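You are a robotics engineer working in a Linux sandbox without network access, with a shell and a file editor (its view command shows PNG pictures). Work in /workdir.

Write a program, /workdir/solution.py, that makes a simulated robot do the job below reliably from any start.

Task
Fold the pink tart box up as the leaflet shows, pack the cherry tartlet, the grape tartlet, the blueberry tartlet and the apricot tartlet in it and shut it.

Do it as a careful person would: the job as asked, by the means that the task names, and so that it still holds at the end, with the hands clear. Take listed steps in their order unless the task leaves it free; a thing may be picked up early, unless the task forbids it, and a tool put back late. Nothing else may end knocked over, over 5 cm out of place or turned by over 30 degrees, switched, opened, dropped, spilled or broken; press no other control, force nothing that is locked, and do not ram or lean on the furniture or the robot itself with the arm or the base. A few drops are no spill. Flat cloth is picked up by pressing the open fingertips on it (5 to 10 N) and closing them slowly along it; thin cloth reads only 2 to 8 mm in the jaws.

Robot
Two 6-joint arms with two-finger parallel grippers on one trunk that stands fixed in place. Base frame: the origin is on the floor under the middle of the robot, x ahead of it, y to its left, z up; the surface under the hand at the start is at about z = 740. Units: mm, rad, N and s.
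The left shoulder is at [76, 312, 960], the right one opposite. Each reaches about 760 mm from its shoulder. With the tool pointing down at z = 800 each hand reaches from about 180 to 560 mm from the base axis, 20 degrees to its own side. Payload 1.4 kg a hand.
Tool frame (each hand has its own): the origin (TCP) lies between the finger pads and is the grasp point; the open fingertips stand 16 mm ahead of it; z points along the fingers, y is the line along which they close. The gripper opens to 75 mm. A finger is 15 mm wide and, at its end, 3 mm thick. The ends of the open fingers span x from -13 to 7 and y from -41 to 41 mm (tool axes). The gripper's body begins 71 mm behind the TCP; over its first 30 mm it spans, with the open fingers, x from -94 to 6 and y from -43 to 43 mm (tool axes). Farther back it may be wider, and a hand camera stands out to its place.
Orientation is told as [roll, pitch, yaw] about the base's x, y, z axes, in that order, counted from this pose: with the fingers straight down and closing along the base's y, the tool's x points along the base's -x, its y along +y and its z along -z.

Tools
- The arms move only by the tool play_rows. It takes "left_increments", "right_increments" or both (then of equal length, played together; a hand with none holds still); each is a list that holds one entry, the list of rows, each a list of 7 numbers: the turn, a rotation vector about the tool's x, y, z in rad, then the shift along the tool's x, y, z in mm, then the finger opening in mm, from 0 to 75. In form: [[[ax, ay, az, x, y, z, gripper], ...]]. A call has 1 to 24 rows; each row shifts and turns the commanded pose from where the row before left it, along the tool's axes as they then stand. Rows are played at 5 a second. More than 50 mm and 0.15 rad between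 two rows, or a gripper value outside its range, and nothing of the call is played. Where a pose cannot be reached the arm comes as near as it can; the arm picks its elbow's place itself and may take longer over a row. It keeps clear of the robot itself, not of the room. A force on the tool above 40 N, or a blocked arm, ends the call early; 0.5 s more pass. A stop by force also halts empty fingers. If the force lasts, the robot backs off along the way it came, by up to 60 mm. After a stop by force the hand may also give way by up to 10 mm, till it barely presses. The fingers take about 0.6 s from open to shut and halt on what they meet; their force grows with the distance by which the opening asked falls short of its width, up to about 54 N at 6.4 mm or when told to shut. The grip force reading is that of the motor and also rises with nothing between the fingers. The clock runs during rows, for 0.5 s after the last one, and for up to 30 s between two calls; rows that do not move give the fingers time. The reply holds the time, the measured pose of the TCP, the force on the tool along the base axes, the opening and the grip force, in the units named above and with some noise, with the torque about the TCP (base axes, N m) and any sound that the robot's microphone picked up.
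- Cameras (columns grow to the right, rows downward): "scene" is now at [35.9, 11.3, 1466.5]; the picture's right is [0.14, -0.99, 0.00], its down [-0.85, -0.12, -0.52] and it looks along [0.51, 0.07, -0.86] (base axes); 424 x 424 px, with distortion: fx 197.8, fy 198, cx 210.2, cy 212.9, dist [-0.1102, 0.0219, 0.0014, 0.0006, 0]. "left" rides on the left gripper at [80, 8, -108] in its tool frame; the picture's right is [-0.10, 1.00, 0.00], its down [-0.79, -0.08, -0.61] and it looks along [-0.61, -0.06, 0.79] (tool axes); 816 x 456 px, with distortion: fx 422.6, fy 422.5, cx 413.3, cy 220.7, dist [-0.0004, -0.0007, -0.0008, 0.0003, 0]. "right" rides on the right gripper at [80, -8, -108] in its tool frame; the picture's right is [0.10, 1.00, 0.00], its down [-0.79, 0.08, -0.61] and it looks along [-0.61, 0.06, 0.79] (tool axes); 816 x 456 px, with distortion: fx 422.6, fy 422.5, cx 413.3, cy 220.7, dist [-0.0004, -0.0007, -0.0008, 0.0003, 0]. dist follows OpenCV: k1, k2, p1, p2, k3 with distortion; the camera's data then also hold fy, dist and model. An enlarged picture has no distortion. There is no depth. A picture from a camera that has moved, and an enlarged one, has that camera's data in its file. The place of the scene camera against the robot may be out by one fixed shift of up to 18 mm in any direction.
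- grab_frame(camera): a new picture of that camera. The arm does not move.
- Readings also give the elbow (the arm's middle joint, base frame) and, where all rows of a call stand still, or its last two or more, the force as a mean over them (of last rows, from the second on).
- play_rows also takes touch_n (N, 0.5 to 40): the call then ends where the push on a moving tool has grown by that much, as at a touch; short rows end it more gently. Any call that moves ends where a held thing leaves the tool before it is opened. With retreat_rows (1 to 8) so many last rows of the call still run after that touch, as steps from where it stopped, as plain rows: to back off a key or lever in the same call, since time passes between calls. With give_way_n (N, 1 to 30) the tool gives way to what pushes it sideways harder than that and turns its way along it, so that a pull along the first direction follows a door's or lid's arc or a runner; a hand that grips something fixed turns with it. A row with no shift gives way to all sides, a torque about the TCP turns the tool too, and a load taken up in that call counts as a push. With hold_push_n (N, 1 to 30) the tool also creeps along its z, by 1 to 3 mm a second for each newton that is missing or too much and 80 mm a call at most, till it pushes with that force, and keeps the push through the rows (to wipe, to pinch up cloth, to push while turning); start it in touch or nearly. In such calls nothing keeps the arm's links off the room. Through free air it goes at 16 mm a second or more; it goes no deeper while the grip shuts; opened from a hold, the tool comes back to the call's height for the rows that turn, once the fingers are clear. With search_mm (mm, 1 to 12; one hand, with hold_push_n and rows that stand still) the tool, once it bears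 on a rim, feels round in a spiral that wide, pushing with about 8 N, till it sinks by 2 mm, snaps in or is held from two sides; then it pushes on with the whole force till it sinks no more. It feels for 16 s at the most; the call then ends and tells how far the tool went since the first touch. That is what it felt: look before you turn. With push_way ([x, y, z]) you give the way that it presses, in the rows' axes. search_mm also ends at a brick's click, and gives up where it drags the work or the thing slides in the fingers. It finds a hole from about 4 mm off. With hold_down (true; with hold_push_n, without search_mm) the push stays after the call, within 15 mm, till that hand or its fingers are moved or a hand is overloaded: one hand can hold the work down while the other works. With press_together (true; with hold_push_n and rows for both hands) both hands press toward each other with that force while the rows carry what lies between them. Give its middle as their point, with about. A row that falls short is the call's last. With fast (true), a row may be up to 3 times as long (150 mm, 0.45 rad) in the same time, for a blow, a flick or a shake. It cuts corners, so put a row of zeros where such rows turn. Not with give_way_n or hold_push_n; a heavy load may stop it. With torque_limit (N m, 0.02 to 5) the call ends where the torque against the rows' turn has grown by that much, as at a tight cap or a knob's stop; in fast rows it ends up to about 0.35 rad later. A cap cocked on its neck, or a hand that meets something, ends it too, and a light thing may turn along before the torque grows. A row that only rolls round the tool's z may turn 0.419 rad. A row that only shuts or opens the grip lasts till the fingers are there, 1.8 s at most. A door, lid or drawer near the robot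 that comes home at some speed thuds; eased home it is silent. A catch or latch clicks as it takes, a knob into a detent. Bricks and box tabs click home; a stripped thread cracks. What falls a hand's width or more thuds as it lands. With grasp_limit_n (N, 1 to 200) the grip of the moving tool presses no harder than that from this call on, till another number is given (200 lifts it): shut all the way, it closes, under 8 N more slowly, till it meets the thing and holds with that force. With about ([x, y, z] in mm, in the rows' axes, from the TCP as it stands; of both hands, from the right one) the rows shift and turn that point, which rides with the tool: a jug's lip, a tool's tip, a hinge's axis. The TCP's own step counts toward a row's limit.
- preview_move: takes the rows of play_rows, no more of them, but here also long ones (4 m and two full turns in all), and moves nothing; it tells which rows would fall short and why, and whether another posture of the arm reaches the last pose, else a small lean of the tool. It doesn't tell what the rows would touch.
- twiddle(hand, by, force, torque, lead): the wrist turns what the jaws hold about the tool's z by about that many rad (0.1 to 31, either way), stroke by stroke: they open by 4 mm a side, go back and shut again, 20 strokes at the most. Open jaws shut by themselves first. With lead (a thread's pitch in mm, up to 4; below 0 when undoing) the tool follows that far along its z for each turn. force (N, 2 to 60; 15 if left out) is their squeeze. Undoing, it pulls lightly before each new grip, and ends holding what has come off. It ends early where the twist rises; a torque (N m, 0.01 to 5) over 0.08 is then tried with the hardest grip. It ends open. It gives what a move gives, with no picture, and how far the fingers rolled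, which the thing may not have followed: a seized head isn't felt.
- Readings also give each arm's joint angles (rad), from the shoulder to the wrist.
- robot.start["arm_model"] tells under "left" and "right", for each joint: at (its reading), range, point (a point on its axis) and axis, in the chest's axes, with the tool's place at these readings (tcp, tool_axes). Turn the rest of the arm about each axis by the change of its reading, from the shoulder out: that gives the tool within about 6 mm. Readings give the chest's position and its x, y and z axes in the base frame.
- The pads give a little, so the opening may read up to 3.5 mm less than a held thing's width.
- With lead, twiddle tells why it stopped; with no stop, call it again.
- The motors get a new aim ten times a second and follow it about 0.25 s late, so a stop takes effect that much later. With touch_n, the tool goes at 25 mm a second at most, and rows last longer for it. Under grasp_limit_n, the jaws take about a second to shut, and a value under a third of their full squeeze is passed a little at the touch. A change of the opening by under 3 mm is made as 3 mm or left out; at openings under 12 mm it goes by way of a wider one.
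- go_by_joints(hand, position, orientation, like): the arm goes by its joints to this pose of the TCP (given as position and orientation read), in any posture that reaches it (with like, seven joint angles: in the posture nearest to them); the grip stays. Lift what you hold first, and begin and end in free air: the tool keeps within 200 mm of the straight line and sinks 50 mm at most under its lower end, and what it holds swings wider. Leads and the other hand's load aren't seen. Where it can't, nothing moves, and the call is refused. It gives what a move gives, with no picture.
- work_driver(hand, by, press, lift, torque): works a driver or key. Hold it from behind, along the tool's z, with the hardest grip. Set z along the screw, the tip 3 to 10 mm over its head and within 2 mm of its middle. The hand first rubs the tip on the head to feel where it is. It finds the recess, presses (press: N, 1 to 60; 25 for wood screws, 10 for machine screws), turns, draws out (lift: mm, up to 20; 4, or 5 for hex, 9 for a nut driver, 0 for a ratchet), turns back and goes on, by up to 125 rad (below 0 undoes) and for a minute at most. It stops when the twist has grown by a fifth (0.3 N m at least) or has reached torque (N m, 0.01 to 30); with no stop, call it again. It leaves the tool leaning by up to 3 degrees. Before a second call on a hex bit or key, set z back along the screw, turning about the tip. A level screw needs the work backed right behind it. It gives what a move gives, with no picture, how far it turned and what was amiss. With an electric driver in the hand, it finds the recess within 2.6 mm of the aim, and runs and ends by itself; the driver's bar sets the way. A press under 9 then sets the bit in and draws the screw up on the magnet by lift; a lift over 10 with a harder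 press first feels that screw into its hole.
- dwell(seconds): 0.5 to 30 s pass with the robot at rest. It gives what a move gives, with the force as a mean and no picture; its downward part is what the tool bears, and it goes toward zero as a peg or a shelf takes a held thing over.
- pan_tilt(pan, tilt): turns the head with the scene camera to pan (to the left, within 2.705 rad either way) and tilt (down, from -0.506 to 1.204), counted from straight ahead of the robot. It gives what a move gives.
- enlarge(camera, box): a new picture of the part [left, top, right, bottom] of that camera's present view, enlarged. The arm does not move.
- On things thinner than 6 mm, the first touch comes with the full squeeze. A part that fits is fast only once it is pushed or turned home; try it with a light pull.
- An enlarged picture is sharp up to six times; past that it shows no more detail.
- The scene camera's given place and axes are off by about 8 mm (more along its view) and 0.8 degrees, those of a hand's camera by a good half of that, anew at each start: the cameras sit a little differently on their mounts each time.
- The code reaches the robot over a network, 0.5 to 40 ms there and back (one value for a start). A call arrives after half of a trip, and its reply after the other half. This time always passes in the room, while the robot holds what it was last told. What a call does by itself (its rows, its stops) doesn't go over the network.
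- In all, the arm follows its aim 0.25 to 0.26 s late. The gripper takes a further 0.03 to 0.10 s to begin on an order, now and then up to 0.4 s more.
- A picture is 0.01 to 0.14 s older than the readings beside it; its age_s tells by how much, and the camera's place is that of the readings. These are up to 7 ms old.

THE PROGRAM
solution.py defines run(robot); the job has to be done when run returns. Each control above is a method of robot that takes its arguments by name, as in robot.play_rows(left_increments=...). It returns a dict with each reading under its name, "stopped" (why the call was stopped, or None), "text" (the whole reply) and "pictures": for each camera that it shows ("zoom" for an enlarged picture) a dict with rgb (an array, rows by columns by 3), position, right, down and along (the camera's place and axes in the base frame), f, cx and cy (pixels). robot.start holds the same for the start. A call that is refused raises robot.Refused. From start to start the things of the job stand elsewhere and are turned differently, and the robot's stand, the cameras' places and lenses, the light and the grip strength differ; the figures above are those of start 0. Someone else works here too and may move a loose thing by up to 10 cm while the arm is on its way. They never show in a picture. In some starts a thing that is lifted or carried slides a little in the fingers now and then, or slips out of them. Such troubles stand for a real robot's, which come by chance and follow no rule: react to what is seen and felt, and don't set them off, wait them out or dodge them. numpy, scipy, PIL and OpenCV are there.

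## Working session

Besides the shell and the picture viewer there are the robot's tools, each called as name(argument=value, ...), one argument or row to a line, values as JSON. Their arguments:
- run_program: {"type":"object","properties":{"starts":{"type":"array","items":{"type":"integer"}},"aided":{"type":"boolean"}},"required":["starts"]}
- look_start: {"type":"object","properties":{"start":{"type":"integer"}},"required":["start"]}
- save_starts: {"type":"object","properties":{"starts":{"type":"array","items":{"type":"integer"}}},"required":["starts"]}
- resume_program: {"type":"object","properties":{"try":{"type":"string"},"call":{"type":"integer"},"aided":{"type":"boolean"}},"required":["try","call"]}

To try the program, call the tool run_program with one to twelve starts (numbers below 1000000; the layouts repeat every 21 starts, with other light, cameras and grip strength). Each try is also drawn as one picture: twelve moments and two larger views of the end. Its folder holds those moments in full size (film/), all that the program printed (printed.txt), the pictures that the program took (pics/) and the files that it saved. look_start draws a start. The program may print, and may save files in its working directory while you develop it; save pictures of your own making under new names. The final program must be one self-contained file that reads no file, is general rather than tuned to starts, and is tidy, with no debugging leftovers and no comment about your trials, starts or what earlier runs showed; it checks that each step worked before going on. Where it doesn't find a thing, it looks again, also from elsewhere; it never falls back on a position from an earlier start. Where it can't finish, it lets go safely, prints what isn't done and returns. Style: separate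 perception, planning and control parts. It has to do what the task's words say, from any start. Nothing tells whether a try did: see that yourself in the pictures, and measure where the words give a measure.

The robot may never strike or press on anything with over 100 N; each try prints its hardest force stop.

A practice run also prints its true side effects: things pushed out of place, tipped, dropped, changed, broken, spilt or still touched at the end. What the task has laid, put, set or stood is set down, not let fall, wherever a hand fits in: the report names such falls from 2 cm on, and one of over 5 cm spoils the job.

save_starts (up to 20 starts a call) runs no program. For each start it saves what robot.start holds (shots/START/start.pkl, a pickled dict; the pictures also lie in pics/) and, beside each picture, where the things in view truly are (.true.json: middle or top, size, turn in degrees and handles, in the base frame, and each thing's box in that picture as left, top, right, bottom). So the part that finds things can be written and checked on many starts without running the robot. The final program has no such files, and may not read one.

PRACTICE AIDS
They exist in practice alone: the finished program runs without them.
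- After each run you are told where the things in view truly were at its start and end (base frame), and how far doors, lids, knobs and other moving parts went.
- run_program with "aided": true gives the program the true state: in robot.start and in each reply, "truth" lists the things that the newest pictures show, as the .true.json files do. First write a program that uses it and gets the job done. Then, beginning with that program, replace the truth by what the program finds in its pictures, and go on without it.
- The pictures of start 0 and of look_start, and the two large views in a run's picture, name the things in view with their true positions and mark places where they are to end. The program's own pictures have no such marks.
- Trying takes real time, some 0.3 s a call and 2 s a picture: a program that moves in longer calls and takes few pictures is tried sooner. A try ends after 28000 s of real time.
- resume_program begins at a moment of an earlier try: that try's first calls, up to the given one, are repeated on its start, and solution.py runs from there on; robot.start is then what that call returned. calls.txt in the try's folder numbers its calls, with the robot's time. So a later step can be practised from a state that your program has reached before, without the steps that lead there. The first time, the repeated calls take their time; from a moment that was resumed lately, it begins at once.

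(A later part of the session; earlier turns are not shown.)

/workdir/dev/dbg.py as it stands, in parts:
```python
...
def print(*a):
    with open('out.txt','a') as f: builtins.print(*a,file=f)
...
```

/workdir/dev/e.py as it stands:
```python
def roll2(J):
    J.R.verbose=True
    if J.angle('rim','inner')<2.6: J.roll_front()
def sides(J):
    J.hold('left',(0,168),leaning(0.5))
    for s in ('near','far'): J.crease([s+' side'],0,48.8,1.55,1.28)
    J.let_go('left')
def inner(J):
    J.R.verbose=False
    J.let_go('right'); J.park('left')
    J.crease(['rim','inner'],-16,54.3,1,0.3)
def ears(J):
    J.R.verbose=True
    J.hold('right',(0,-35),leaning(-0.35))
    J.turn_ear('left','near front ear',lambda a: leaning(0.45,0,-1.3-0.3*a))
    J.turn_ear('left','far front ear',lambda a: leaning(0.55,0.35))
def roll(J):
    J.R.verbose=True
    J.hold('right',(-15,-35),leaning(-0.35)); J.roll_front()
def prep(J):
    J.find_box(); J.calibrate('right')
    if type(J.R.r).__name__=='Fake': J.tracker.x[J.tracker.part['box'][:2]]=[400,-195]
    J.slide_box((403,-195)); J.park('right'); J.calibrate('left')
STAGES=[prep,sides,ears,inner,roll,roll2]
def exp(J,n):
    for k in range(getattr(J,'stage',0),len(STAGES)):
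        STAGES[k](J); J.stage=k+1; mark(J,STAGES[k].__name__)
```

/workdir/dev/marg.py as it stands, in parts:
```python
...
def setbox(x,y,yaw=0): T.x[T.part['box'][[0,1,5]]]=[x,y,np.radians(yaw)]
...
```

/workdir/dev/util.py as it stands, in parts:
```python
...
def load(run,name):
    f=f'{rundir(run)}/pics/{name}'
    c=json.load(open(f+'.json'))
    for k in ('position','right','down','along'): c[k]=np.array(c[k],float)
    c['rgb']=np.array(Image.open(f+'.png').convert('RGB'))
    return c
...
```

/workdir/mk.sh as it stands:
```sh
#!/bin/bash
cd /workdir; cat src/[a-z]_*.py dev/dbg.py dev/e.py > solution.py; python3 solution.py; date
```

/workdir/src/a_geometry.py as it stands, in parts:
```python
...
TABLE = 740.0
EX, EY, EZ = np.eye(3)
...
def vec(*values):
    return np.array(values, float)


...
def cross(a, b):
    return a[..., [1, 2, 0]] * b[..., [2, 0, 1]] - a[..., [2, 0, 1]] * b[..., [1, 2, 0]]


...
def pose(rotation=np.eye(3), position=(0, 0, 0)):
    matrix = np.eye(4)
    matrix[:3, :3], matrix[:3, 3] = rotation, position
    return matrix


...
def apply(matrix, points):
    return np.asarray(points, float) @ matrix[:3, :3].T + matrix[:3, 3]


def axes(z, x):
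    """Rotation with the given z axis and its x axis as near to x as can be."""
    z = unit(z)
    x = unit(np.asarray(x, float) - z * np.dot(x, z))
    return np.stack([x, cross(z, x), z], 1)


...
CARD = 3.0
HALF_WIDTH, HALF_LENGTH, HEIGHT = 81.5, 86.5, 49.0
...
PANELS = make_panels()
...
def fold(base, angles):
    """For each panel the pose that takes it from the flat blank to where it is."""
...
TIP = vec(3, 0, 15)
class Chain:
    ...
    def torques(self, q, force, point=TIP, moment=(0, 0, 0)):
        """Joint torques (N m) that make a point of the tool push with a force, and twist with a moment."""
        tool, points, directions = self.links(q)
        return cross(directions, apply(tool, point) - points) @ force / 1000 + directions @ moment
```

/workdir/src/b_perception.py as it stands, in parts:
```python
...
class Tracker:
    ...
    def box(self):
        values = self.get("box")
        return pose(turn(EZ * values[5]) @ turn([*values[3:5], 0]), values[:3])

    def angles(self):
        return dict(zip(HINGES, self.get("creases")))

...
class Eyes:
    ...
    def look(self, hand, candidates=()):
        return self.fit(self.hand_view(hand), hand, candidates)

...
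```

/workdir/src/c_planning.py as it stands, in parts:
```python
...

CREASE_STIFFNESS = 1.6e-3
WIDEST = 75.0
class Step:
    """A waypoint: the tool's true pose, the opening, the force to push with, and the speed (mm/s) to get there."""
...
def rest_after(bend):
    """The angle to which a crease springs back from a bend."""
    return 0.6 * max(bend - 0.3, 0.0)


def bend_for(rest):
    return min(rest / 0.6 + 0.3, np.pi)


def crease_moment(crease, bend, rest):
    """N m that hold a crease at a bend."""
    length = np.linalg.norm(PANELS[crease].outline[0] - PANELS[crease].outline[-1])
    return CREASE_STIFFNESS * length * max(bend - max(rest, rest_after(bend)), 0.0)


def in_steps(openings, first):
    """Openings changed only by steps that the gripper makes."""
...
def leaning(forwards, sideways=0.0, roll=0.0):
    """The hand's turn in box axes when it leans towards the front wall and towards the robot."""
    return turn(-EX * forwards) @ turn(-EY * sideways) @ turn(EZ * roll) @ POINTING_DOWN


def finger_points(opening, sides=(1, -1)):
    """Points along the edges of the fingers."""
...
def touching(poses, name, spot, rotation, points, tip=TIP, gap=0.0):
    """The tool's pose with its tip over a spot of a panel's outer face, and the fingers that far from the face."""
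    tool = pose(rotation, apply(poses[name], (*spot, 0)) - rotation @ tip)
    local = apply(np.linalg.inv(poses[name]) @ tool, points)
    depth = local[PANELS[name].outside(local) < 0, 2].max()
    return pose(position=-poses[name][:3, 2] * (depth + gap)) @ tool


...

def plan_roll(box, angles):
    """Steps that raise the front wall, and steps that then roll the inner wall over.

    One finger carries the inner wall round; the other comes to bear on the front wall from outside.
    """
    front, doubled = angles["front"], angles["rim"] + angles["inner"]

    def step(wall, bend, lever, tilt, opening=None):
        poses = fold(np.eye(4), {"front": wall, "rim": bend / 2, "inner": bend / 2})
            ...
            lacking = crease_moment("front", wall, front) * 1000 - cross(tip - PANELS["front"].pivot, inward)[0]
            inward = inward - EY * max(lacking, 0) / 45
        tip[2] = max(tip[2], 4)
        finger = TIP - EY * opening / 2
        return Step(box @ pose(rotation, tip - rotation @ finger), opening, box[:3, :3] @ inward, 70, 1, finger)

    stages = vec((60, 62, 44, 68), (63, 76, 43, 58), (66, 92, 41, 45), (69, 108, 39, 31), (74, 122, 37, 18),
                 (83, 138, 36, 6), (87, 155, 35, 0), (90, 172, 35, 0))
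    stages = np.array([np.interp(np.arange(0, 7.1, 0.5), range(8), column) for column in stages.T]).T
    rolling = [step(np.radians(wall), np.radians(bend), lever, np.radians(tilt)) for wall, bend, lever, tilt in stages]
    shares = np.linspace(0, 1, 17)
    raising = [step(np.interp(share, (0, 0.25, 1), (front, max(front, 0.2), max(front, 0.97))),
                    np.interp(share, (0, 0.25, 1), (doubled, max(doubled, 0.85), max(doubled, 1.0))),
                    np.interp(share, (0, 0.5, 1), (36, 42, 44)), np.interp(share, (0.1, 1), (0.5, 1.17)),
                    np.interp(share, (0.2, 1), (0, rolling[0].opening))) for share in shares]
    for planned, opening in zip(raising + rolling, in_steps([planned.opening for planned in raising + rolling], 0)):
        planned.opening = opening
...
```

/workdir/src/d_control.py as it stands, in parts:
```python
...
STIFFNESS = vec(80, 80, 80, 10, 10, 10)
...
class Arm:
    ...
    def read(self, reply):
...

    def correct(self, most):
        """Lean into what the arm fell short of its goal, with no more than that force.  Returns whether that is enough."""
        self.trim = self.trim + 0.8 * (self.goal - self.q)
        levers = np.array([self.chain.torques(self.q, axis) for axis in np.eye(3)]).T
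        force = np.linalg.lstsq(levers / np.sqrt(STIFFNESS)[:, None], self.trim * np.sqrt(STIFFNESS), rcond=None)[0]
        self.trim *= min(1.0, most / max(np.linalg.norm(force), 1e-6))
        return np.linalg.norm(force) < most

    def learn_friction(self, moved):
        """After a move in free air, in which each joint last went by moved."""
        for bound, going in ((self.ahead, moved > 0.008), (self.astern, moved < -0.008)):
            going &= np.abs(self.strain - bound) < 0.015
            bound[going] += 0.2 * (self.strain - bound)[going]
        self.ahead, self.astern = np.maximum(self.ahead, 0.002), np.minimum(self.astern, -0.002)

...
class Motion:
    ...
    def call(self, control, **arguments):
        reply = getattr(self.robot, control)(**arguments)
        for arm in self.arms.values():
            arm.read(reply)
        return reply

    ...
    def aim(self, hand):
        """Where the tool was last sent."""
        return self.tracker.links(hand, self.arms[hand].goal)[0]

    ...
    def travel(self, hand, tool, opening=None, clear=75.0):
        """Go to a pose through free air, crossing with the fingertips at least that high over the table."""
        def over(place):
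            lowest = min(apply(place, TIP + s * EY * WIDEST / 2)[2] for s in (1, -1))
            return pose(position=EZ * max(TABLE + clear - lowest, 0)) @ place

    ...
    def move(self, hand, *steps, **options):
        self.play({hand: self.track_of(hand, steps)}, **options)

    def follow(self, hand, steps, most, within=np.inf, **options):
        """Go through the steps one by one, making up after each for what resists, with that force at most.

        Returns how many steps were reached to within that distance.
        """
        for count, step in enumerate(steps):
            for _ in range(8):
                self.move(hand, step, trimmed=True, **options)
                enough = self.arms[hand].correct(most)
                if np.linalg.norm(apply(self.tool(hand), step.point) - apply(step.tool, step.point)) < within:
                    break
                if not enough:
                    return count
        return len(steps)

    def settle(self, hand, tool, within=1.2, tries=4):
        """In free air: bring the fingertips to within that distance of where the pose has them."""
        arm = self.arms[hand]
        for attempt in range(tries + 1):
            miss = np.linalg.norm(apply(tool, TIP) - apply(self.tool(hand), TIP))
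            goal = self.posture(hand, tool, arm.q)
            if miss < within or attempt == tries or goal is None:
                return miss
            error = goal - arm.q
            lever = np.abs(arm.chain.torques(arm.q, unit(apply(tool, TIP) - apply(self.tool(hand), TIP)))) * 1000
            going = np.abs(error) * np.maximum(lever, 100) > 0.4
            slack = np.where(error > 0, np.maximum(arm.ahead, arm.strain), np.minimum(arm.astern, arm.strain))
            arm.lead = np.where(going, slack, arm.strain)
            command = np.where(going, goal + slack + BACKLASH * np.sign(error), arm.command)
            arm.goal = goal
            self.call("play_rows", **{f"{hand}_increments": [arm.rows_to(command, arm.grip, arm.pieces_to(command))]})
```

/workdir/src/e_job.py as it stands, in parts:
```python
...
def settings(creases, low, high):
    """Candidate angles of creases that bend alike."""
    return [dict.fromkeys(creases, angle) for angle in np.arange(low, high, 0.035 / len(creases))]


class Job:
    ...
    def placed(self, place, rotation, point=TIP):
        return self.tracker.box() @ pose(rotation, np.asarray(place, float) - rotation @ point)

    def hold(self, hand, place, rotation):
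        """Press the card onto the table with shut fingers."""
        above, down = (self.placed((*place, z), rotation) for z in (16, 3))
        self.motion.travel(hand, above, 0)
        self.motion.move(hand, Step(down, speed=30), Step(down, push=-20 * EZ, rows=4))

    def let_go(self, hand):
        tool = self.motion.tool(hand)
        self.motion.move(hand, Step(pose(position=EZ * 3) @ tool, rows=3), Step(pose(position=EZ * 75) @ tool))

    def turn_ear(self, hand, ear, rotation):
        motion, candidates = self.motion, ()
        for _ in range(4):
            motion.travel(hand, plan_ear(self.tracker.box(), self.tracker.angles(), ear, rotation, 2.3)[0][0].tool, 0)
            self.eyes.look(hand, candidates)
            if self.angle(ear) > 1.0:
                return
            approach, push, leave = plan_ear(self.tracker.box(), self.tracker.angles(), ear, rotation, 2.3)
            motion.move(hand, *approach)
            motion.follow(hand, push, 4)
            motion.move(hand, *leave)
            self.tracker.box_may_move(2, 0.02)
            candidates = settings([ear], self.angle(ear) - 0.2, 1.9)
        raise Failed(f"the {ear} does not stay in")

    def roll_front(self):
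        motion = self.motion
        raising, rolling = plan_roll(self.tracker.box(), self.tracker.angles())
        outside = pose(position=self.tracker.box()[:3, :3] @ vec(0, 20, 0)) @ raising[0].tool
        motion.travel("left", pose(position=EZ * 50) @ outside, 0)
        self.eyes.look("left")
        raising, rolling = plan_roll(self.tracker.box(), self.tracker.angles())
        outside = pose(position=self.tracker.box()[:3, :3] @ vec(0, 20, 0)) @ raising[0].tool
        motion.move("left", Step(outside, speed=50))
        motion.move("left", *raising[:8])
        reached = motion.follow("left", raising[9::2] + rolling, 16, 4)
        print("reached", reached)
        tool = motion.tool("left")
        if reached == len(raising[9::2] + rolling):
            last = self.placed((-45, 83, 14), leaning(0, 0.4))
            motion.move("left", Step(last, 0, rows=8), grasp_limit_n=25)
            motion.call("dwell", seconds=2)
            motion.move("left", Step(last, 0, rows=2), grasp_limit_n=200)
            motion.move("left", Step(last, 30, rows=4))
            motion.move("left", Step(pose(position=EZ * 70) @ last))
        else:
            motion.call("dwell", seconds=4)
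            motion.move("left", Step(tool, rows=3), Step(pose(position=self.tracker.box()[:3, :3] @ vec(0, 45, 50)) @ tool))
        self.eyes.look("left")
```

```bash
cd /workdir && python3 - <<'E'
p='src/d_control.py'; s=open(p).read()
i=s.index('    def correct(self'); j=s.index('    def learn_friction')
s=s[:i]+'''    def correct(self, before):
        """After a short move from a posture: take as load what the joints' strain has beyond friction and the push.

        Returns the force of that load.
        """
        spare = self.strain - self.chain.torques(self.goal, self.push[:3], TIP, self.push[3:]) / STIFFNESS
        moved = self.q - before
        lead = np.clip(spare - self.trim, self.astern, self.ahead)
        lead += 0.7 * (np.where(moved > 0, self.ahead, self.astern) - lead) * (np.abs(moved) > 0.002)
        self.trim = spare - lead
        self.lead, self.goal = np.clip(lead + 4 * (self.goal - self.q), self.astern, self.ahead), self.q.copy()
        levers = np.array([self.chain.torques(self.q, axis) for axis in np.eye(3)]).T
        return np.linalg.lstsq(levers / np.sqrt(STIFFNESS)[:, None], self.trim * np.sqrt(STIFFNESS), rcond=None)[0]

'''+s[j:]
i=s.index('    def follow'); j=s.index('    def settle')
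s=s[:i]+'''    def follow(self, hand, steps, most, within=np.inf, **options):
        """Go through the steps one by one, making up after each for what resists.

        Returns whether all were reached to within that distance with no more than that much extra force.
        """
        arm = self.arms[hand]
        for step in steps:
            for _ in range(5):
                before = arm.q
                self.move(hand, step, trimmed=True, **options)
                if np.linalg.norm(arm.correct(before)) > most:
                    return False
                if np.linalg.norm(apply(self.tool(hand), step.point) - apply(step.tool, step.point)) < within:
                    break
        return True

'''+s[j:]
open(p,'w').write(s)

p='src/c_planning.py'; s=open(p).read()
i=s.index('def plan_roll')
s=s[:i]+'''def plan_sweep(box, angles, creases, spot, rotation, bend, first=None):
    """Steps in which the shut fingers push a panel round its creases from its rest to a bend.

    rotation gives the hand's turn in box axes for each bend.
    """
    name, rest, steps = creases[-1], sum(angles[crease] for crease in creases), []
    lever = np.linalg.norm(cross(vec(*spot, CARD / 2) - PANELS[name].pivot, PANELS[name].axis))
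    for angle in np.linspace(rest, bend, int(abs(bend - rest) * lever / 9) + 2):
        poses = fold(box, {**angles, **dict.fromkeys(creases, angle / len(creases))})
        tool = touching(poses, name, spot, box[:3, :3] @ rotation(angle), finger_points(0))
        tool[2, 3] += max(TABLE + 3.5 - apply(tool, TIP)[2], 0)
        force = crease_moment(name, angle / len(creases), rest / len(creases)) * 1000 / lever
        steps.append(Step(tool, 0, force * poses[name][:3, 2], speed=70))
    return steps


def plan_roll(box, angles):
    """Steps that raise the front wall, and steps that then roll the inner wall over.

    One finger stays behind the front wall while the other carries the inner wall round.
    """
    front, doubled = angles["front"], angles["rim"] + angles["inner"]

    def step(wall, bend, tilt, lever=32.0):
        poses = fold(np.eye(4), {"front": wall, "rim": bend / 2, "inner": bend / 2})
        rotation = leaning(tilt, 0.4 * np.clip(bend - 1.2, 0, 1))
        tip = apply(touching(poses, "inner", (0, 142.5 + lever), rotation, finger_points(0, [-1])), TIP)
        inward = crease_moment("inner", bend / 2, doubled / 2) * 1000 / lever * poses["inner"][:3, 2]
        outside = (apply(poses["front"], np.linspace((0, HALF_LENGTH, 0), (0, 137, 0))) - tip) @ rotation
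        opening = outside[outside[:, 2] < 0, 1].max()
        lacking = crease_moment("front", wall, front) * 1000 - cross(tip - PANELS["front"].pivot, inward)[0]
        finger = TIP - EY * opening / 2
        return Step(box @ pose(rotation, tip - rotation @ finger), opening,
                    box[:3, :3] @ (inward - EY * max(lacking, 0) / 45), 70, 1, finger)

    stages = np.radians([(68, 74, 56), (68, 90, 45), (68, 106, 33), (72, 122, 20), (82, 138, 7), (87, 155, 0), (90, 172, 0)])
    rolling = [step(*stage) for stage in np.array([np.interp(np.arange(0, 6.1, 0.5), range(7), column) for column in stages.T]).T]
    raising = plan_sweep(box, angles, ["front"], (0, HALF_LENGTH + 41), lambda wall: leaning(np.interp(wall, (0.3, 1.1), (0.6, 0.98))), 1.2)
    for opening in np.linspace(0, rolling[0].opening, 5)[1:-1]:
        last = raising[-1]
        raising.append(Step(last.tool @ pose(position=EY * (last.opening - opening) / 2), opening, last.push[:3]))
    for planned, opening in zip(raising + rolling, in_steps([planned.opening for planned in raising + rolling], 0)):
        planned.opening = opening
    return raising, rolling
'''
open(p,'w').write(s)

p='src/e_job.py'; s=open(p).read()
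i=s.index('    def roll_front')
s=s[:i]+'''    def shifted(self, tool, way):
        """A pose moved by a way that is told in box axes."""
        return pose(position=self.tracker.box()[:3, :3] @ way) @ tool

    def come_to(self, hand, plan, aside, above):
        """Look from above the start of a plan, plan anew, and come down beside that start."""
        self.motion.travel(hand, self.shifted(plan()[0].tool, aside + EZ * above), 0)
        self.eyes.look(hand)
        steps = plan()
        self.motion.move(hand, Step(self.shifted(steps[0].tool, aside), speed=60))
        return steps

    def crease_inner(self):
        motion = self.motion
        steps = self.come_to("left", lambda: plan_sweep(self.tracker.box(), self.tracker.angles(), ["rim", "inner"], (-15, 174),
                                                        lambda bend: leaning(np.interp(bend, (0.5, 2), (0.6, 0.8))), 2.15), 22 * EY, 60)
        motion.follow("left", steps, 10)
        motion.call("dwell", seconds=3)
        motion.move("left", *(Step(step.tool) for step in steps[-2:len(steps) // 3:-2]), Step(self.placed((-15, 185, 70), leaning(0.6))))
        self.eyes.look("left", settings(["rim", "inner"], 0, 0.9))

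    def roll_front(self):
        motion = self.motion
        steps = self.come_to("left", lambda: sum(plan_roll(self.tracker.box(), self.tracker.angles()), []), 40 * EY, 60)
        if motion.follow("left", steps, 12, 6):
            last = self.placed((0, 83, 16), leaning(0, 0.4))
            motion.move("left", Step(last, 0, rows=8), grasp_limit_n=25)
            motion.call("dwell", seconds=2)
            motion.move("left", Step(last, 0, rows=2), grasp_limit_n=200)
            motion.move("left", Step(last, 30, rows=4))
            motion.move("left", Step(pose(position=EZ * 70) @ last))
        else:
            tool = motion.tool("left")
            motion.call("dwell", seconds=4)
            motion.move("left", Step(tool, WIDEST, rows=3), Step(self.shifted(tool, vec(0, 30, 70))))
        self.eyes.look("left")
'''
s=s.replace("motion.follow(hand, push, 4)","motion.follow(hand, push, 10)")
open(p,'w').write(s)
p='dev/e.py'; s=open(p).read()
s=s.replace("STAGES=[prep,sides,ears,inner,roll,roll2]","def pre(J):\n    J.R.verbose=True; J.hold('right',(-15,101),leaning(-0.6)); J.crease_inner(); J.let_go('right')\nSTAGES=[prep,sides,ears,inner,pre,roll]").replace("(-15,-35),leaning(-0.35)); J.roll","(0,-35),leaning(-0.35)); J.roll")
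open(p,'w').write(s)
E
./mk.sh; cat > tmp/t.py <<'E'
exec(open('/workdir/dev/marg.py').read())
A={**T.angles(),'rim':0.14,'inner':0.2}
sw=lambda: plan_sweep(T.box(), A, ["rim", "inner"], (-15, 174), lambda bend: leaning(np.interp(bend, (0.5, 2), (0.6, 0.8))), 2.15)
B={**T.angles(),'rim':0.5,'inner':0.5}
over('left',sw,'sweep'); over('left',lambda: plan_roll(T.box(),B)[0],'raise'); over('left',lambda: plan_roll(T.box(),B)[1],'roll')
over('right',lambda:[Step(J.placed((-15,101,3),leaning(-0.6)),0,-20*EZ)],'hold')
setbox(0,0)
for s in sw()+sum(plan_roll(T.box(),B),[]): print((apply(s.tool,TIP-EY*s.opening/2)-EZ*740).round()[1:],(apply(s.tool,TIP+EY*s.opening/2)-EZ*740).round()[1:],round(s.opening),s.push[1:3].round(1),np.degrees(np.arctan2(-s.tool[1,2],-s.tool[2,2])).round(),end=' | ')
E
python3 tmp/t.py
```

```text
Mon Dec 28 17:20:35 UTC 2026
sweep 0.88j4x279 0.96j4x247 0.83j4x308 0.92j4x272 0.82j4x284
raise 0.71j4x297 0.82j4x267 0.65j4x326 0.77j4x292 0.65j4x302
roll 0.70j3x246 0.64j3x225 0.64j3x266 0.68j3x250 0.73j4x241
hold 0.96j4x262 0.95j4x253 0.97j4x273 0.95j4x275 0.99j4x248
[180.   4.] [180.   4.] 0 [-0.  0.] 34.0 | [177.   9.] [177.   9.] 0 [-0.6  0.8] 35.0 | [169.  23.] [169.  23.] 0 [-1.6  1.3] 37.0 | [159.  32.] [159.  32.] 0 [-2.8  1.4] 39.0 | [150.  36.] [150.  36.] 0 [-3.5  0.7] 41.0 | [141.  38.] [141.  38.] 0 [-4.  -0.2] 43.0 | [132.  38.] [132.  38.] 0 [-4.2 -1.4] 45.0 | [123.  35.] [123.  35.] 0 [-4.1 -2.7] 46.0 | [128.   4.] [128.   4.] 0 [0. 0.] 34.0 | [130.   4.] [130.   4.] 0 [-0.3  1.2] 34.0 | [129.   7.] [129.   7.] 0 [-0.8  2. ] 37.0 | [125.  18.] [125.  18.] 0 [-1.5  2.2] 43.0 | [118.  28.] [118.  28.] 0 [-2.3  2.2] 48.0 | [112.  34.] [112.  34.] 0 [-3.1  2. ] 53.0 | [104.  39.] [104.  39.] 0 [-3.9  1.5] 56.0 | [98. 47.] [104.  39.] 11 [-3.9  1.5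] 56.0 | [92. 56.] [104.  39.] 22 [-3.9  1.5] 56.0 | [86. 65.] [104.  39.] 32 [-3.9  1.5] 56.0 | [79. 75.] [103.  39.] 43 [-3.2 -0.9] 56.0 | [76. 71.] [103.  38.] 43 [-3.  -1.5] 50.0 | [74. 67.] [102.  38.] 40 [-2.8 -2.1] 45.0 | [71. 63.] [102.  38.] 40 [-2.6 -2.7] 39.0 | [69. 59.] [103.  37.] 40 [-2.5 -3.3] 33.0 | [67. 53.] [100.  37.] 37 [-2.2 -3.9] 26.0 | [65. 48.] [100.  35.] 37 [-2.  -4.3] 20.0 | [62. 41.] [95. 33.] 34 [-1.5 -4.4] 13.0 | [62. 35.] [92. 31.] 31 [-1.2 -4. ] 7.0 | [63. 29.] [91. 28.] 28 [-1.1 -3.4] 4.0 | [66. 25.] [90. 25.] 25 [-0.9 -2.7] -0.0 | [69. 22.] [89. 22.] 20 [-0.9 -1.8] -0.0 | [73. 20.] [88. 20.] 15 [-0.8 -0.9] -0.0 | 
```

resume_program(
  try="034_start12",
  call=187,
  aided=true,
)

```text
start 12: the program ran to its end; ended at 370 s after 28 calls; force stops 0; side effects: tart box is still touched; picture: runs/040_start12/film.png
truly, at the start (base frame, mm): pink tart box middle [510.0, -142.0, 742.0], turned 180.0 degrees; cherry tartlet middle [628.0, 162.0, 762.0], turned 96.0 degrees; pink tart box inside top [510.0, -143.0, 743.0], turned 180.0 degrees; grape tartlet middle [619.0, 248.0, 762.0], turned 119.0 degrees; blueberry tartlet middle [528.0, 151.0, 762.0], turned 142.0 degrees; apricot tartlet middle [519.0, 237.0, 762.0], turned 165.0 degrees; pink tart box right side middle [404.0, -141.0, 742.0], turned to -0.0 degrees (shut 90.0, open 0.0); pink tart box right front ear middle [404.0, -29.0, 741.0], turned to 0.0 degrees (shut 90.0, open 0.0); pink tart box right back ear middle [404.0, -252.0, 742.0], turned to -0.0 degrees (shut 90.0, open 0.0); pink tart box front wall middle [510.0, -30.0, 741.0], turned to 0.0 degrees (shut 90.0, open 0.0); pink tart box wall top middle [510.0, -2.0, 741.0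], turned to -0.0 degrees (shut 90.0, open 0.0); pink tart box inner wall middle [510.0, 25.0, 741.0], turned to -0.0 degrees (shut 90.0, open 0.0); pink tart box back wall middle [510.0, -253.0, 742.0], turned to -0.0 degrees (shut 90.0, open 0.0); pink tart box right lid wing middle [414.0, -362.0, 741.0], turned to 0.0 degrees (shut 90.0, open 0.0); pink tart box left side middle [616.0, -142.0, 742.0], turned to -0.0 degrees (shut 90.0, open 0.0); pink tart box left front ear middle [616.0, -29.0, 741.0], turned to 0.0 degrees (shut 90.0, open 0.0)
truly, at the end (base frame, mm): pink tart box middle [402.0, -235.0, 741.0], turned 179.0 degrees; cherry tartlet middle [628.0, 162.0, 762.0], turned 96.0 degrees; pink tart box inside top [402.0, -237.0, 743.0], turned 179.0 degrees; blueberry tartlet middle [528.0, 151.0, 762.0], turned 142.0 degrees; apricot tartlet middle [519.0, 237.0, 762.0], turned 165.0 degrees; pink tart box inner wall middle [406.0, -105.0, 797.0], turned to 16.0 degrees (shut 90.0, open 0.0); pink tart box back wall middle [399.0, -346.0, 742.0], turned to 0.0 degrees (shut 90.0, open 0.0); pink tart box wall top middle [406.0, -105.0, 770.0], turned to 45.6 degrees (shut 90.0, open 0.0); pink tart box left side middle [494.0, -237.0, 764.0], turned to 66.6 degrees (shut 90.0, open 0.0); pink tart box right side middle [312.0, -233.0, 765.0], turned to 69.9 degrees (shut 90.0, open 0.0); pink tart box front wall middle [405.0, -127.0, 754.0], turned to 30.3 degrees (shut 90.0, open 0.0); pink tart box left back ear middle [491.0, -348.0, 764.0], turned to -1.2 degrees (shut 90.0, open 0.0); pink tart box left front ear middle [472.0, -140.0, 774.0], turned to 62.8 degrees (shut 90.0, open 0.0); pink tart box right front ear middle [340.0, -139.0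, 774.0], turned to 67.2 degrees (shut 90.0, open 0.0); pink tart box lid middle [397.0, -452.0, 742.0], turned to -0.0 degrees (shut 90.0, open 0.0); pink tart box left lid wing middle [493.0, -458.0, 742.0], turned to 0.0 degrees (shut 90.0, open 0.0)
truly, parts that move: pink tart box right side turns from 90 (shut) to 0 (open) degrees: -0 at the start, -0 to 76.9 on the way, 69.9 at the end; pink tart box right front ear turns from 90 (shut) to 0 (open) degrees: 0 at the start, 0 to 67.2 on the way, 67.2 at the end; pink tart box right back ear turns from 90 (shut) to 0 (open) degrees: -0 at the start, -0.9 to -0 on the way, -0.9 at the end; pink tart box front wall turns from 90 (shut) to 0 (open) degrees: 0 at the start, 0 to 30.3 on the way, 30.3 at the end; pink tart box wall top turns from 90 (shut) to 0 (open) degrees: -0 at the start, -0 to 84.1 on the way, 45.6 at the end; pink tart box inner wall turns from 90 (shut) to 0 (open) degrees: -0 at the start, -0 to 34.7 on the way, 16 at the end; pink tart box back wall turns from 90 (shut) to 0 (open) degrees: -0 at the start, -0 to -0 on the way, 0 at the end; pink tart box right lid wing turns from 90 (shut) to 0 (open) degrees: 0 at the start, 0 to 0 on the way, 0 at the end
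```

```bash
cd /workdir && cut -c1-150 runs/040_start12/out.txt | sed 's/roll_front //; s/crease_inner //' | head -90
```

```text
resumed /workdir/runs/034_start12/cp187.pkl
#188 travel r[-18 100 15] e[-3 -1 -1] F[-0 0 2] g0/37 | (402,-215,2)y-2 NS=77 FS=78 NFE=66 FFE=50 FBE=-1 rim=8 inner=12 
#189 hold r[-18 98 3] e[-3 -3 -0] F[0 -1 23] g0/38 | (402,-214,2)y-2 
  look#191 l 0.72 50 err(3,-0,-0) 
#192 come_to l[-15 204 2] e[0 2 -2] F[-1 -1 2] g0/42 | 
#193 l[-11 181 5] e[4 0 1] F[-5 3 2] g0/42 | 
#194 l[-11 180 6] e[4 3 -3] F[-0 3 -2] g0/43 | rim=10 inner=13 
#195 l[-12 166 26] e[3 -3 4] F[6 1 -2] g0/43 | rim=22 inner=27 
#196 l[-13 157 33] e[2 -2 1] F[7 1 -3] g0/42 | rim=28 inner=33 
#197 l[-16 153 33] e[-1 2 -3] F[7 3 -2] g0/42 | rim=33 inner=35 
#198 l[-16 142 37] e[-1 1 -1] F[-4 7 2] g0/42 | rim=50 
#199 l[-26 128 38] e[-11 -4 -0] F[1 4 4] g0/42 | rim=74 
#200 l[-25 123 36] e[-10 0 0] F[-5 8 2] g0/42 | FFE=58 rim=81 
#202 l[-12 184 68] e[3 -1 -2] F[-0 0 -3] g0/43 | FFE=60 rim=45 inner=16 
  look#203 l 0.62 46 err(3,-0,0) rim=45/45 inner=16/16 score
#204 let_go r[-16 100 83] e[3 2 6] F[-0 2 -2] g0/37 | (402,-215,2)y-1 
== CP 204 t=352 pre | (402,-215,2)y-1 NS=77 FS=78 NFE=66 FFE=60 FBE=-1 rim=45 inner=16 
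#206 hold r[-1 -39 3] e[-1 -4 -0] F[-2 -2 24] g0/36 | (402,-215,1)y-1 
  look#208 l 0.56 50 err(3,1,-1) 
#209 come_to l[-0 168 2] e[-0 0 -2] F[-0 -0 2] g0/42 | 
#210 l[3 139 5] e[3 12 2] F[-7 8 4] g0/43 | rim=55 inner=18 
#211 l[3 138 5] e[3 11 1] F[-6 8 3] g0/42 | front=1 
#212 l[2 136 1] e[2 9 -2] F[-6 16 8] g0/42 | front=0 rim=57 
#214 l[4 133 94][2 195 51] e[1 -2 1] F[5 -3 -2] g75/0 | (402,-235,1)y-1 NS=70 FS=67 NFE=67 FFE=63 front=30 rim=46 inner=16 
  look#215 l 0.62 58 err(3,0,-1) 
== CP 215 t=370 roll | (402,-235,1)y-1 NS=70 FS=67 NFE=67 FFE=63 FBE=-1 front=30 rim=46 inner=16 
END 215 369.8 (402,-235,1)y-1 NS=70 FS=67 NFE=67 FFE=63 FBE=-1 front=30 rim=46 inner=16 
```

```bash
cd /workdir && python3 - <<'E'
p='src/c_planning.py'; s=open(p).read()
s=s.replace('''    return CREASE_STIFFNESS * length * max(bend - max(rest, rest_after(bend)), 0.0)''','''    return CREASE_STRENGTH * length * np.clip((bend - rest) / (bend_for(rest) - rest), 0, 1)''').replace("CREASE_STIFFNESS = 1.6e-3","CREASE_STRENGTH = 1.2e-3")
s=s.replace('''        force = crease_moment(name, angle / len(creases), rest / len(creases)) * 1000 / lever
''','''        force = crease_moment(name, angle / len(creases), rest / len(creases)) * 1000 / (lever + 7 * (len(creases) - 1))
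''')
s=s.replace('''inward = crease_moment("inner", bend / 2, doubled / 2) * 1000 / lever *''','''inward = crease_moment("inner", bend / 2, doubled / 2) * 1000 / (lever + 4) *''')
s=s.replace('''lacking = crease_moment("front", wall, front) * 1000 -''','''lacking = crease_moment("front", wall, front) * 1300 -''')
s=s.replace("stages = np.radians([(68, 74, 56), (68, 90, 45), (68, 106, 33),","stages = np.radians([(66, 56, 66), (67, 74, 56), (68, 90, 45), (68, 106, 33),").replace("np.arange(0, 6.1, 0.5), range(7)","np.arange(0, 7.1, 0.5), range(8)").replace("(0.6, 0.98))), 1.2)","(0.6, 1.15))), 1.15)")
open(p,'w').write(s)
p='src/d_control.py'; s=open(p).read()
s=s.replace('''        Returns whether all were reached to within that distance with no more than that much extra force.
        """
        arm = self.arms[hand]
        for step in steps:''','''        Returns the steps that were reached, to within that distance, with no more than that much extra force.
        """
        arm = self.arms[hand]
        for count, step in enumerate(steps):''').replace('''                    return False
''','''                    return steps[:count]
''').replace('''                    break
        return True
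''','''                    break
        return steps

    def retrace(self, hand, steps, **options):
        """Go back through steps, pushing no more."""
        self.move(hand, *(Step(step.tool, step.opening, speed=120) for step in steps[::-1]), **options)
''')
open(p,'w').write(s)
p='src/e_job.py'; s=open(p).read()
s=s.replace('''(0.6, 0.8))), 2.15)''','''(0.6, 0.8))), 1.68)''').replace('''        motion.call("dwell", seconds=3)
        motion.move("left", *(Step(step.tool) for step in steps[-2:len(steps) // 3:-2]), Step(self.placed((-15, 185, 70), leaning(0.6))))
''','''        motion.move("left", Step(self.placed((-15, 190, 30), leaning(0.6))), Step(self.placed((-15, 190, 80), leaning(0.6))))
''')
s=s.replace('''        if motion.follow("left", steps, 12, 6):''','''        reached = motion.follow("left", steps, 12, 6)
        if len(reached) == len(steps):''').replace('''            tool = motion.tool("left")
            motion.call("dwell", seconds=4)
            motion.move("left", Step(tool, WIDEST, rows=3), Step(self.shifted(tool, vec(0, 30, 70))))
''','''            motion.retrace("left", steps[min(4, len(reached) // 2):len(reached) + 1])
            tool = motion.aim("left")
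            motion.move("left", Step(self.shifted(tool, vec(0, 50, 5))), Step(self.shifted(tool, vec(0, 50, 80))))
''')
open(p,'w').write(s)
E
./mk.sh; python3 tmp/t.py | cut -c1-1800
```

```text
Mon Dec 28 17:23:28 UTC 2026
sweep 0.88j4x279 0.96j4x247 0.83j4x308 0.92j4x272 0.82j4x284
raise 0.59j4x297 0.72j4x267 0.52j4x327 0.65j4x292 0.51j4x302
roll 0.63j4x245 0.64j3x226 0.56j4x265 0.68j3x250 0.55j4x241
hold 0.96j4x262 0.95j4x253 0.97j4x273 0.95j4x275 0.99j4x248
[180.   4.] [180.   4.] 0 [-0.  0.] 34.0 | [177.   9.] [177.   9.] 0 [-0.9  1.3] 35.0 | [169.  23.] [169.  23.] 0 [-2.3  2. ] 37.0 | [159.  32.] [159.  32.] 0 [-4.1  2. ] 39.0 | [150.  36.] [150.  36.] 0 [-4.8  1. ] 41.0 | [141.  38.] [141.  38.] 0 [-4.9 -0.3] 43.0 | [132.  38.] [132.  38.] 0 [-4.6 -1.5] 45.0 | [123.  35.] [123.  35.] 0 [-4.1 -2.7] 46.0 | [128.   4.] [128.   4.] 0 [0. 0.] 34.0 | [130.   4.] [130.   4.] 0 [-0.6  3. ] 34.0 | [129.   6.] [129.   6.] 0 [-1.8  4.4] 38.0 | [125.  18.] [125.  18.] 0 [-2.6  4. ] 45.0 | [119.  27.] [119.  27.] 0 [-3.3  3.4] 53.0 | [113.  33.] [113.  33.] 0 [-3.9  2.7] 60.0 | [106.  38.] [106.  38.] 0 [-4.4  1.9] 66.0 | [102.  47.] [106.  38.] 10 [-4.4  1.9] 66.0 | [98. 56.] [106.  38.] 20 [-4.4  1.9] 66.0 | [94. 65.] [106.  38.] 30 [-4.4  1.9] 66.0 | [90. 81.] [107.  44.] 41 [-5.7  0. ] 66.0 | [84. 79.] [106.  41.] 44 [-5.3 -0.4] 61.0 | [80. 75.] [104.  39.] 44 [-5.  -0.9] 56.0 | [77. 71.] [103.  39.] 41 [-4.8 -1.5] 50.0 | [74. 67.] [102.  38.] 41 [-4.6 -2.2] 45.0 | [71. 63.] [103.  38.] 41 [-4.4 -2.8] 39.0 | [69. 59.] [103.  37.] 41 [-4.2 -3.5] 33.0 | [67. 53.] [101.  37.] 38 [-3.9 -4.1] 26.0 | [65. 48.] [100.  35.] 38 [-3.5 -4.5] 20.0 | [62. 41.] [95. 33.] 34 [-2.9 -4.7] 13.0 | [61. 35.] [92. 31.] 31 [-2.5 -4. ] 7.0 | [63. 29.] [91. 28.] 28 [-2.4 -3.3] 4.0 | [66. 25.]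 [90. 25.] 25 [-2.3 -2.5] -0.0 | [69. 22.] [89. 22.] 20 [-2.3 -1.6] -0.0 | [73. 20.] [88. 20.] 15 [-2.3 -0.7] -0.0 | 
```

resume_program(
  try="034_start12",
  call=187,
  aided=true,
)

```text
start 12: the program ran to its end; ended at 406 s after 69 calls; force stops 0; side effects: tart box is still touched; picture: runs/041_start12/film.png
truly, at the start (base frame, mm): pink tart box middle [510.0, -142.0, 742.0], turned 180.0 degrees; cherry tartlet middle [628.0, 162.0, 762.0], turned 96.0 degrees; pink tart box inside top [510.0, -143.0, 743.0], turned 180.0 degrees; grape tartlet middle [619.0, 248.0, 762.0], turned 119.0 degrees; blueberry tartlet middle [528.0, 151.0, 762.0], turned 142.0 degrees; apricot tartlet middle [519.0, 237.0, 762.0], turned 165.0 degrees; pink tart box right side middle [404.0, -141.0, 742.0], turned to -0.0 degrees (shut 90.0, open 0.0); pink tart box right front ear middle [404.0, -29.0, 741.0], turned to 0.0 degrees (shut 90.0, open 0.0); pink tart box right back ear middle [404.0, -252.0, 742.0], turned to -0.0 degrees (shut 90.0, open 0.0); pink tart box front wall middle [510.0, -30.0, 741.0], turned to 0.0 degrees (shut 90.0, open 0.0); pink tart box wall top middle [510.0, -2.0, 741.0], turned to -0.0 degrees (shut 90.0, open 0.0); pink tart box inner wall middle [510.0, 25.0, 741.0], turned to -0.0 degrees (shut 90.0, open 0.0); pink tart box back wall middle [510.0, -253.0, 742.0], turned to -0.0 degrees (shut 90.0, open 0.0); pink tart box right lid wing middle [414.0, -362.0, 741.0], turned to 0.0 degrees (shut 90.0, open 0.0); pink tart box left side middle [616.0, -142.0, 742.0], turned to -0.0 degrees (shut 90.0, open 0.0); pink tart box left front ear middle [616.0, -29.0, 741.0], turned to 0.0 degrees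 (shut 90.0, open 0.0)
truly, at the end (base frame, mm): pink tart box middle [402.0, -215.0, 741.0], turned 179.0 degrees; cherry tartlet middle [628.0, 162.0, 762.0], turned 96.0 degrees; pink tart box inside top [402.0, -216.0, 743.0], turned 179.0 degrees; grape tartlet middle [619.0, 248.0, 762.0], turned 119.0 degrees; blueberry tartlet middle [528.0, 151.0, 762.0], turned 142.0 degrees; apricot tartlet middle [519.0, 237.0, 762.0], turned 165.0 degrees; pink tart box back wall middle [399.0, -326.0, 741.0], turned to 0.0 degrees (shut 90.0, open 0.0); pink tart box right front ear middle [343.0, -118.0, 771.0], turned to 66.0 degrees (shut 90.0, open 0.0); pink tart box left side middle [488.0, -217.0, 766.0], turned to 78.4 degrees (shut 90.0, open 0.0); pink tart box right side middle [315.0, -212.0, 766.0], turned to 76.9 degrees (shut 90.0, open 0.0); pink tart box left front ear middle [469.0, -114.0, 770.0], turned to 50.2 degrees (shut 90.0, open 0.0); pink tart box front wall middle [404.0, -103.0, 741.0], turned to -0.0 degrees (shut 90.0, open 0.0); pink tart box wall top middle [405.0, -76.0, 742.0], turned to 12.4 degrees (shut 90.0, open 0.0); pink tart box left back ear middle [486.0, -327.0, 765.0], turned to -1.2 degrees (shut 90.0, open 0.0); pink tart box right back ear middle [311.0, -323.0, 765.0], turned to -0.9 degrees (shut 90.0, open 0.0); pink tart box inner wall middle [406.0, -50.0, 753.0], turned to 10.9 degrees (shut 90.0, open 0.0)
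truly, parts that move: pink tart box right side turns from 90 (shut) to 0 (open) degrees: -0 at the start, -0 to 76.9 on the way, 76.9 at the end; pink tart box right front ear turns from 90 (shut) to 0 (open) degrees: 0 at the start, 0 to 66 on the way, 66 at the end; pink tart box right back ear turns from 90 (shut) to 0 (open) degrees: -0 at the start, -0.9 to -0 on the way, -0.9 at the end; pink tart box front wall turns from 90 (shut) to 0 (open) degrees: 0 at the start, 0 to 0 on the way, -0 at the end; pink tart box wall top turns from 90 (shut) to 0 (open) degrees: -0 at the start, -0 to 40.6 on the way, 12.4 at the end; pink tart box inner wall turns from 90 (shut) to 0 (open) degrees: -0 at the start, -0 to 35.2 on the way, 10.9 at the end; pink tart box back wall turns from 90 (shut) to 0 (open) degrees: -0 at the start, -0 to -0 on the way, 0 at the end; pink tart box right lid wing turns from 90 (shut) to 0 (open) degrees: 0 at the start, 0 to 0 on the way, 0 at the end
```

```bash
cd /workdir && cut -c1-150 runs/041_start12/out.txt | sed 's/roll_front //; s/crease_inner //' | tail -n +9 | head -70
```

```text
#196 l[-14 154 34] e[1 -4 1] F[7 1 -3] g0/42 | rim=30 inner=34 
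#197 l[-18 153 31] e[-3 3 -6] F[4 3 -3] g0/42 | 
#198 l[-19 146 32] e[-4 6 -6] F[-4 8 2] g0/43 | rim=41 inner=35 
#199 l[-8 192 81] e[7 2 1] F[0 -1 -2] g0/42 | rim=18 inner=16 
  look#200 l 0.35 17 err(3,0,0) rim=18/18 inner=16/16 score
#201 let_go r[-15 100 81] e[3 2 4] F[-0 2 -3] g0/37 | (402,-215,2)y-1 
== CP 201 t=348 pre | (402,-215,2)y-1 NS=77 FS=78 NFE=66 FFE=50 FBE=-1 rim=18 inner=16 
#203 hold r[-1 -39 3] e[-1 -4 0] F[-1 -2 24] g0/36 | (402,-215,1)y-1 
  look#205 l 0.59 54 err(3,1,-1) 
#206 come_to l[5 166 10] e[5 -2 6] F[1 -0 3] g0/43 | rim=4 inner=7 
#207 l[1 126 6] e[1 -1 3] F[-6 4 2] g0/42 | rim=12 inner=11 
#208 l[2 127 7] e[2 -4 4] F[0 -1 1] g0/42 | 
#209 l[5 115 22] e[5 -14 17] F[6 -4 -2] g0/42 | 
#210 l[0 126 11] e[0 -3 5] F[1 0 2] g0/42 | 
#211 l[1 128 10] e[1 -1 4] F[-6 3 1] g0/43 | 
#212 l[-2 127 9] e[-2 2 -9] F[6 -3 -4] g0/42 | 
#213 l[1 122 20] e[1 -2 3] F[5 -3 -3] g0/42 | 
#214 l[-2 120 24] e[-2 1 -3] F[3 -1 -0] g0/42 | 
#215 l[3 112 35] e[3 -1 2] F[0 -0 2] g0/42 | 
#216 l[-2 108 30] e[-2 2 -8] F[1 -1 1] g0/43 | 
#217 l[-1 105 36] e[-1 -1 -2] F[1 -1 -2] g0/42 | 
#218 l[1 101 48][1 105 39] e[1 -1 1] F[-1 0 -4] g10/0 | 
#219 l[3 98 55][3 106 36] e[3 -0 -1] F[5 -3 -3] g20/0 | 
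#220 l[0 95 62][-0 108 34] e[-0 1 -4] F[1 1 -3] g31/0 | 
#221 l[-4 94 67][-5 112 30] e[-5 4 -14] F[4 -3 -4] g41/0 | 
#222 l[0 91 78][0 108 41] e[0 1 -3] F[0 1 -3] g41/0 | 
#223 l[0 84 75][0 106 37] e[0 0 -3] F[-1 0 -3] g44/0 | 
#224 l[-2 81 71][-2 106 35] e[-2 2 -4] F[0 -0 -2] g44/0 | 
#225 l[-2 80 64][-3 107 33] e[-3 4 -6] F[-0 0 -3] g41/0 | 
#226 l[-0 80 65][-1 106 34] e[-1 3 -6] F[2 0 -3] g41/0 | 
#227 l[-1 76 72][-2 102 41] e[-1 -1 2] F[1 -0 -2] g41/0 | 
#228 l[-5 73 65][-4 102 36] e[-4 -0 -2] F[3 -2 -3] g41/0 | 
#229 l[-5 72 62][-5 104 36] e[-5 1 -2] F[-1 1 -3] g41/0 | 
#230 l[-0 66 61][-0 100 39] e[-0 -3 2] F[1 0 -4] g41/0 | 
#231 l[-0 66 59][0 99 41] e[-0 -1 5] F[-5 4 2] g38/0 | 
#232 l[-5 64 36][-5 99 23] e[-5 -1 -12] F[-5 6 0] g38/0 | 
#233 l[-3 69 35][-3 105 23] e[-3 5 -13] F[2 -3 -2] g38/0 | 
#234 l[-2 68 46][-2 104 33] e[-2 4 -2] F[4 -7 -1] g38/0 | 
#235 l[2 57 51][2 89 42] e[2 -6 9] F[-6 6 1] g34/0 | 
#236 l[0 63 41][0 97 33] e[0 1 -1] F[-5 5 1] g34/0 | 
#237 l[5 56 41][5 86 36] e[5 -6 6] F[-5 7 1] g31/0 | 
#238 l[-2 67 31][-2 98 28] e[-2 6 -3] F[1 0 1] g31/0 | 
#239 l[0 63 33][0 94 30] e[0 1 -1] F[-4 7 -0] g31/0 | 
#240 l[8 50 47][8 78 43] e[8 -13 16] F[-5 8 0] g28/0 | 
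#241 l[-3 70 24][-3 98 24] e[-3 7 -5] F[1 0 3] g28/0 | 
#242 l[-2 65 25][-2 93 23] e[-2 2 -4] F[-2 3 -1] g28/0 | 
#243 l[10 54 41][10 79 39] e[10 -12 15] F[-5 7 2] g25/0 | 
#244 l[-6 75 18][-5 100 19] e[-6 9 -6] F[-1 -0 1] g25/0 | 
#245 l[1 61 30][1 86 30] e[1 -4 5] F[1 -2 -1] g25/0 | 
#246 l[-3 69 17][-3 94 17] e[-3 4 -8] F[4 -6 -0] g25/0 | 
#247 l[-2 69 17][-3 94 18] e[-2 4 -8] F[-0 -2 -3] g25/0 | 
#248 l[3 66 30][3 86 30] e[3 -4 8] F[-1 1 -2] g20/0 | 
#249 l[0 68 22][1 88 22] e[1 -1 0] F[4 -8 -2] g20/0 | 
#250 l[3 71 22][3 86 21] e[3 -3 2] F[4 -6 -2] g15/0 | 
#251 l[-3 81 10] e[-3 -2 -6] F[5 -9 -2] g1/0 | 
#253 l[-2 81 10] e[-2 -2 -6] F[4 -7 -1] g1/0 | 
#254 l[-2 66 10][-2 96 10] e[-2 -2 -6] F[5 -6 -2] g30/0 | 
#255 l[-1 66 85][-1 96 85] e[-1 -2 -1] F[-4 4 -2] g30/0 | 
  look#256 l 0.42 30 err(4,1,-1) 
== CP 256 t=406 roll | (402,-215,1)y-1 NS=77 FS=78 NFE=66 FFE=50 FBE=-1 rim=12 inner=11 
END 256 405.6 (402,-215,1)y-1 NS=77 FS=78 NFE=66 FFE=50 FBE=-1 rim=12 inner=11 
```

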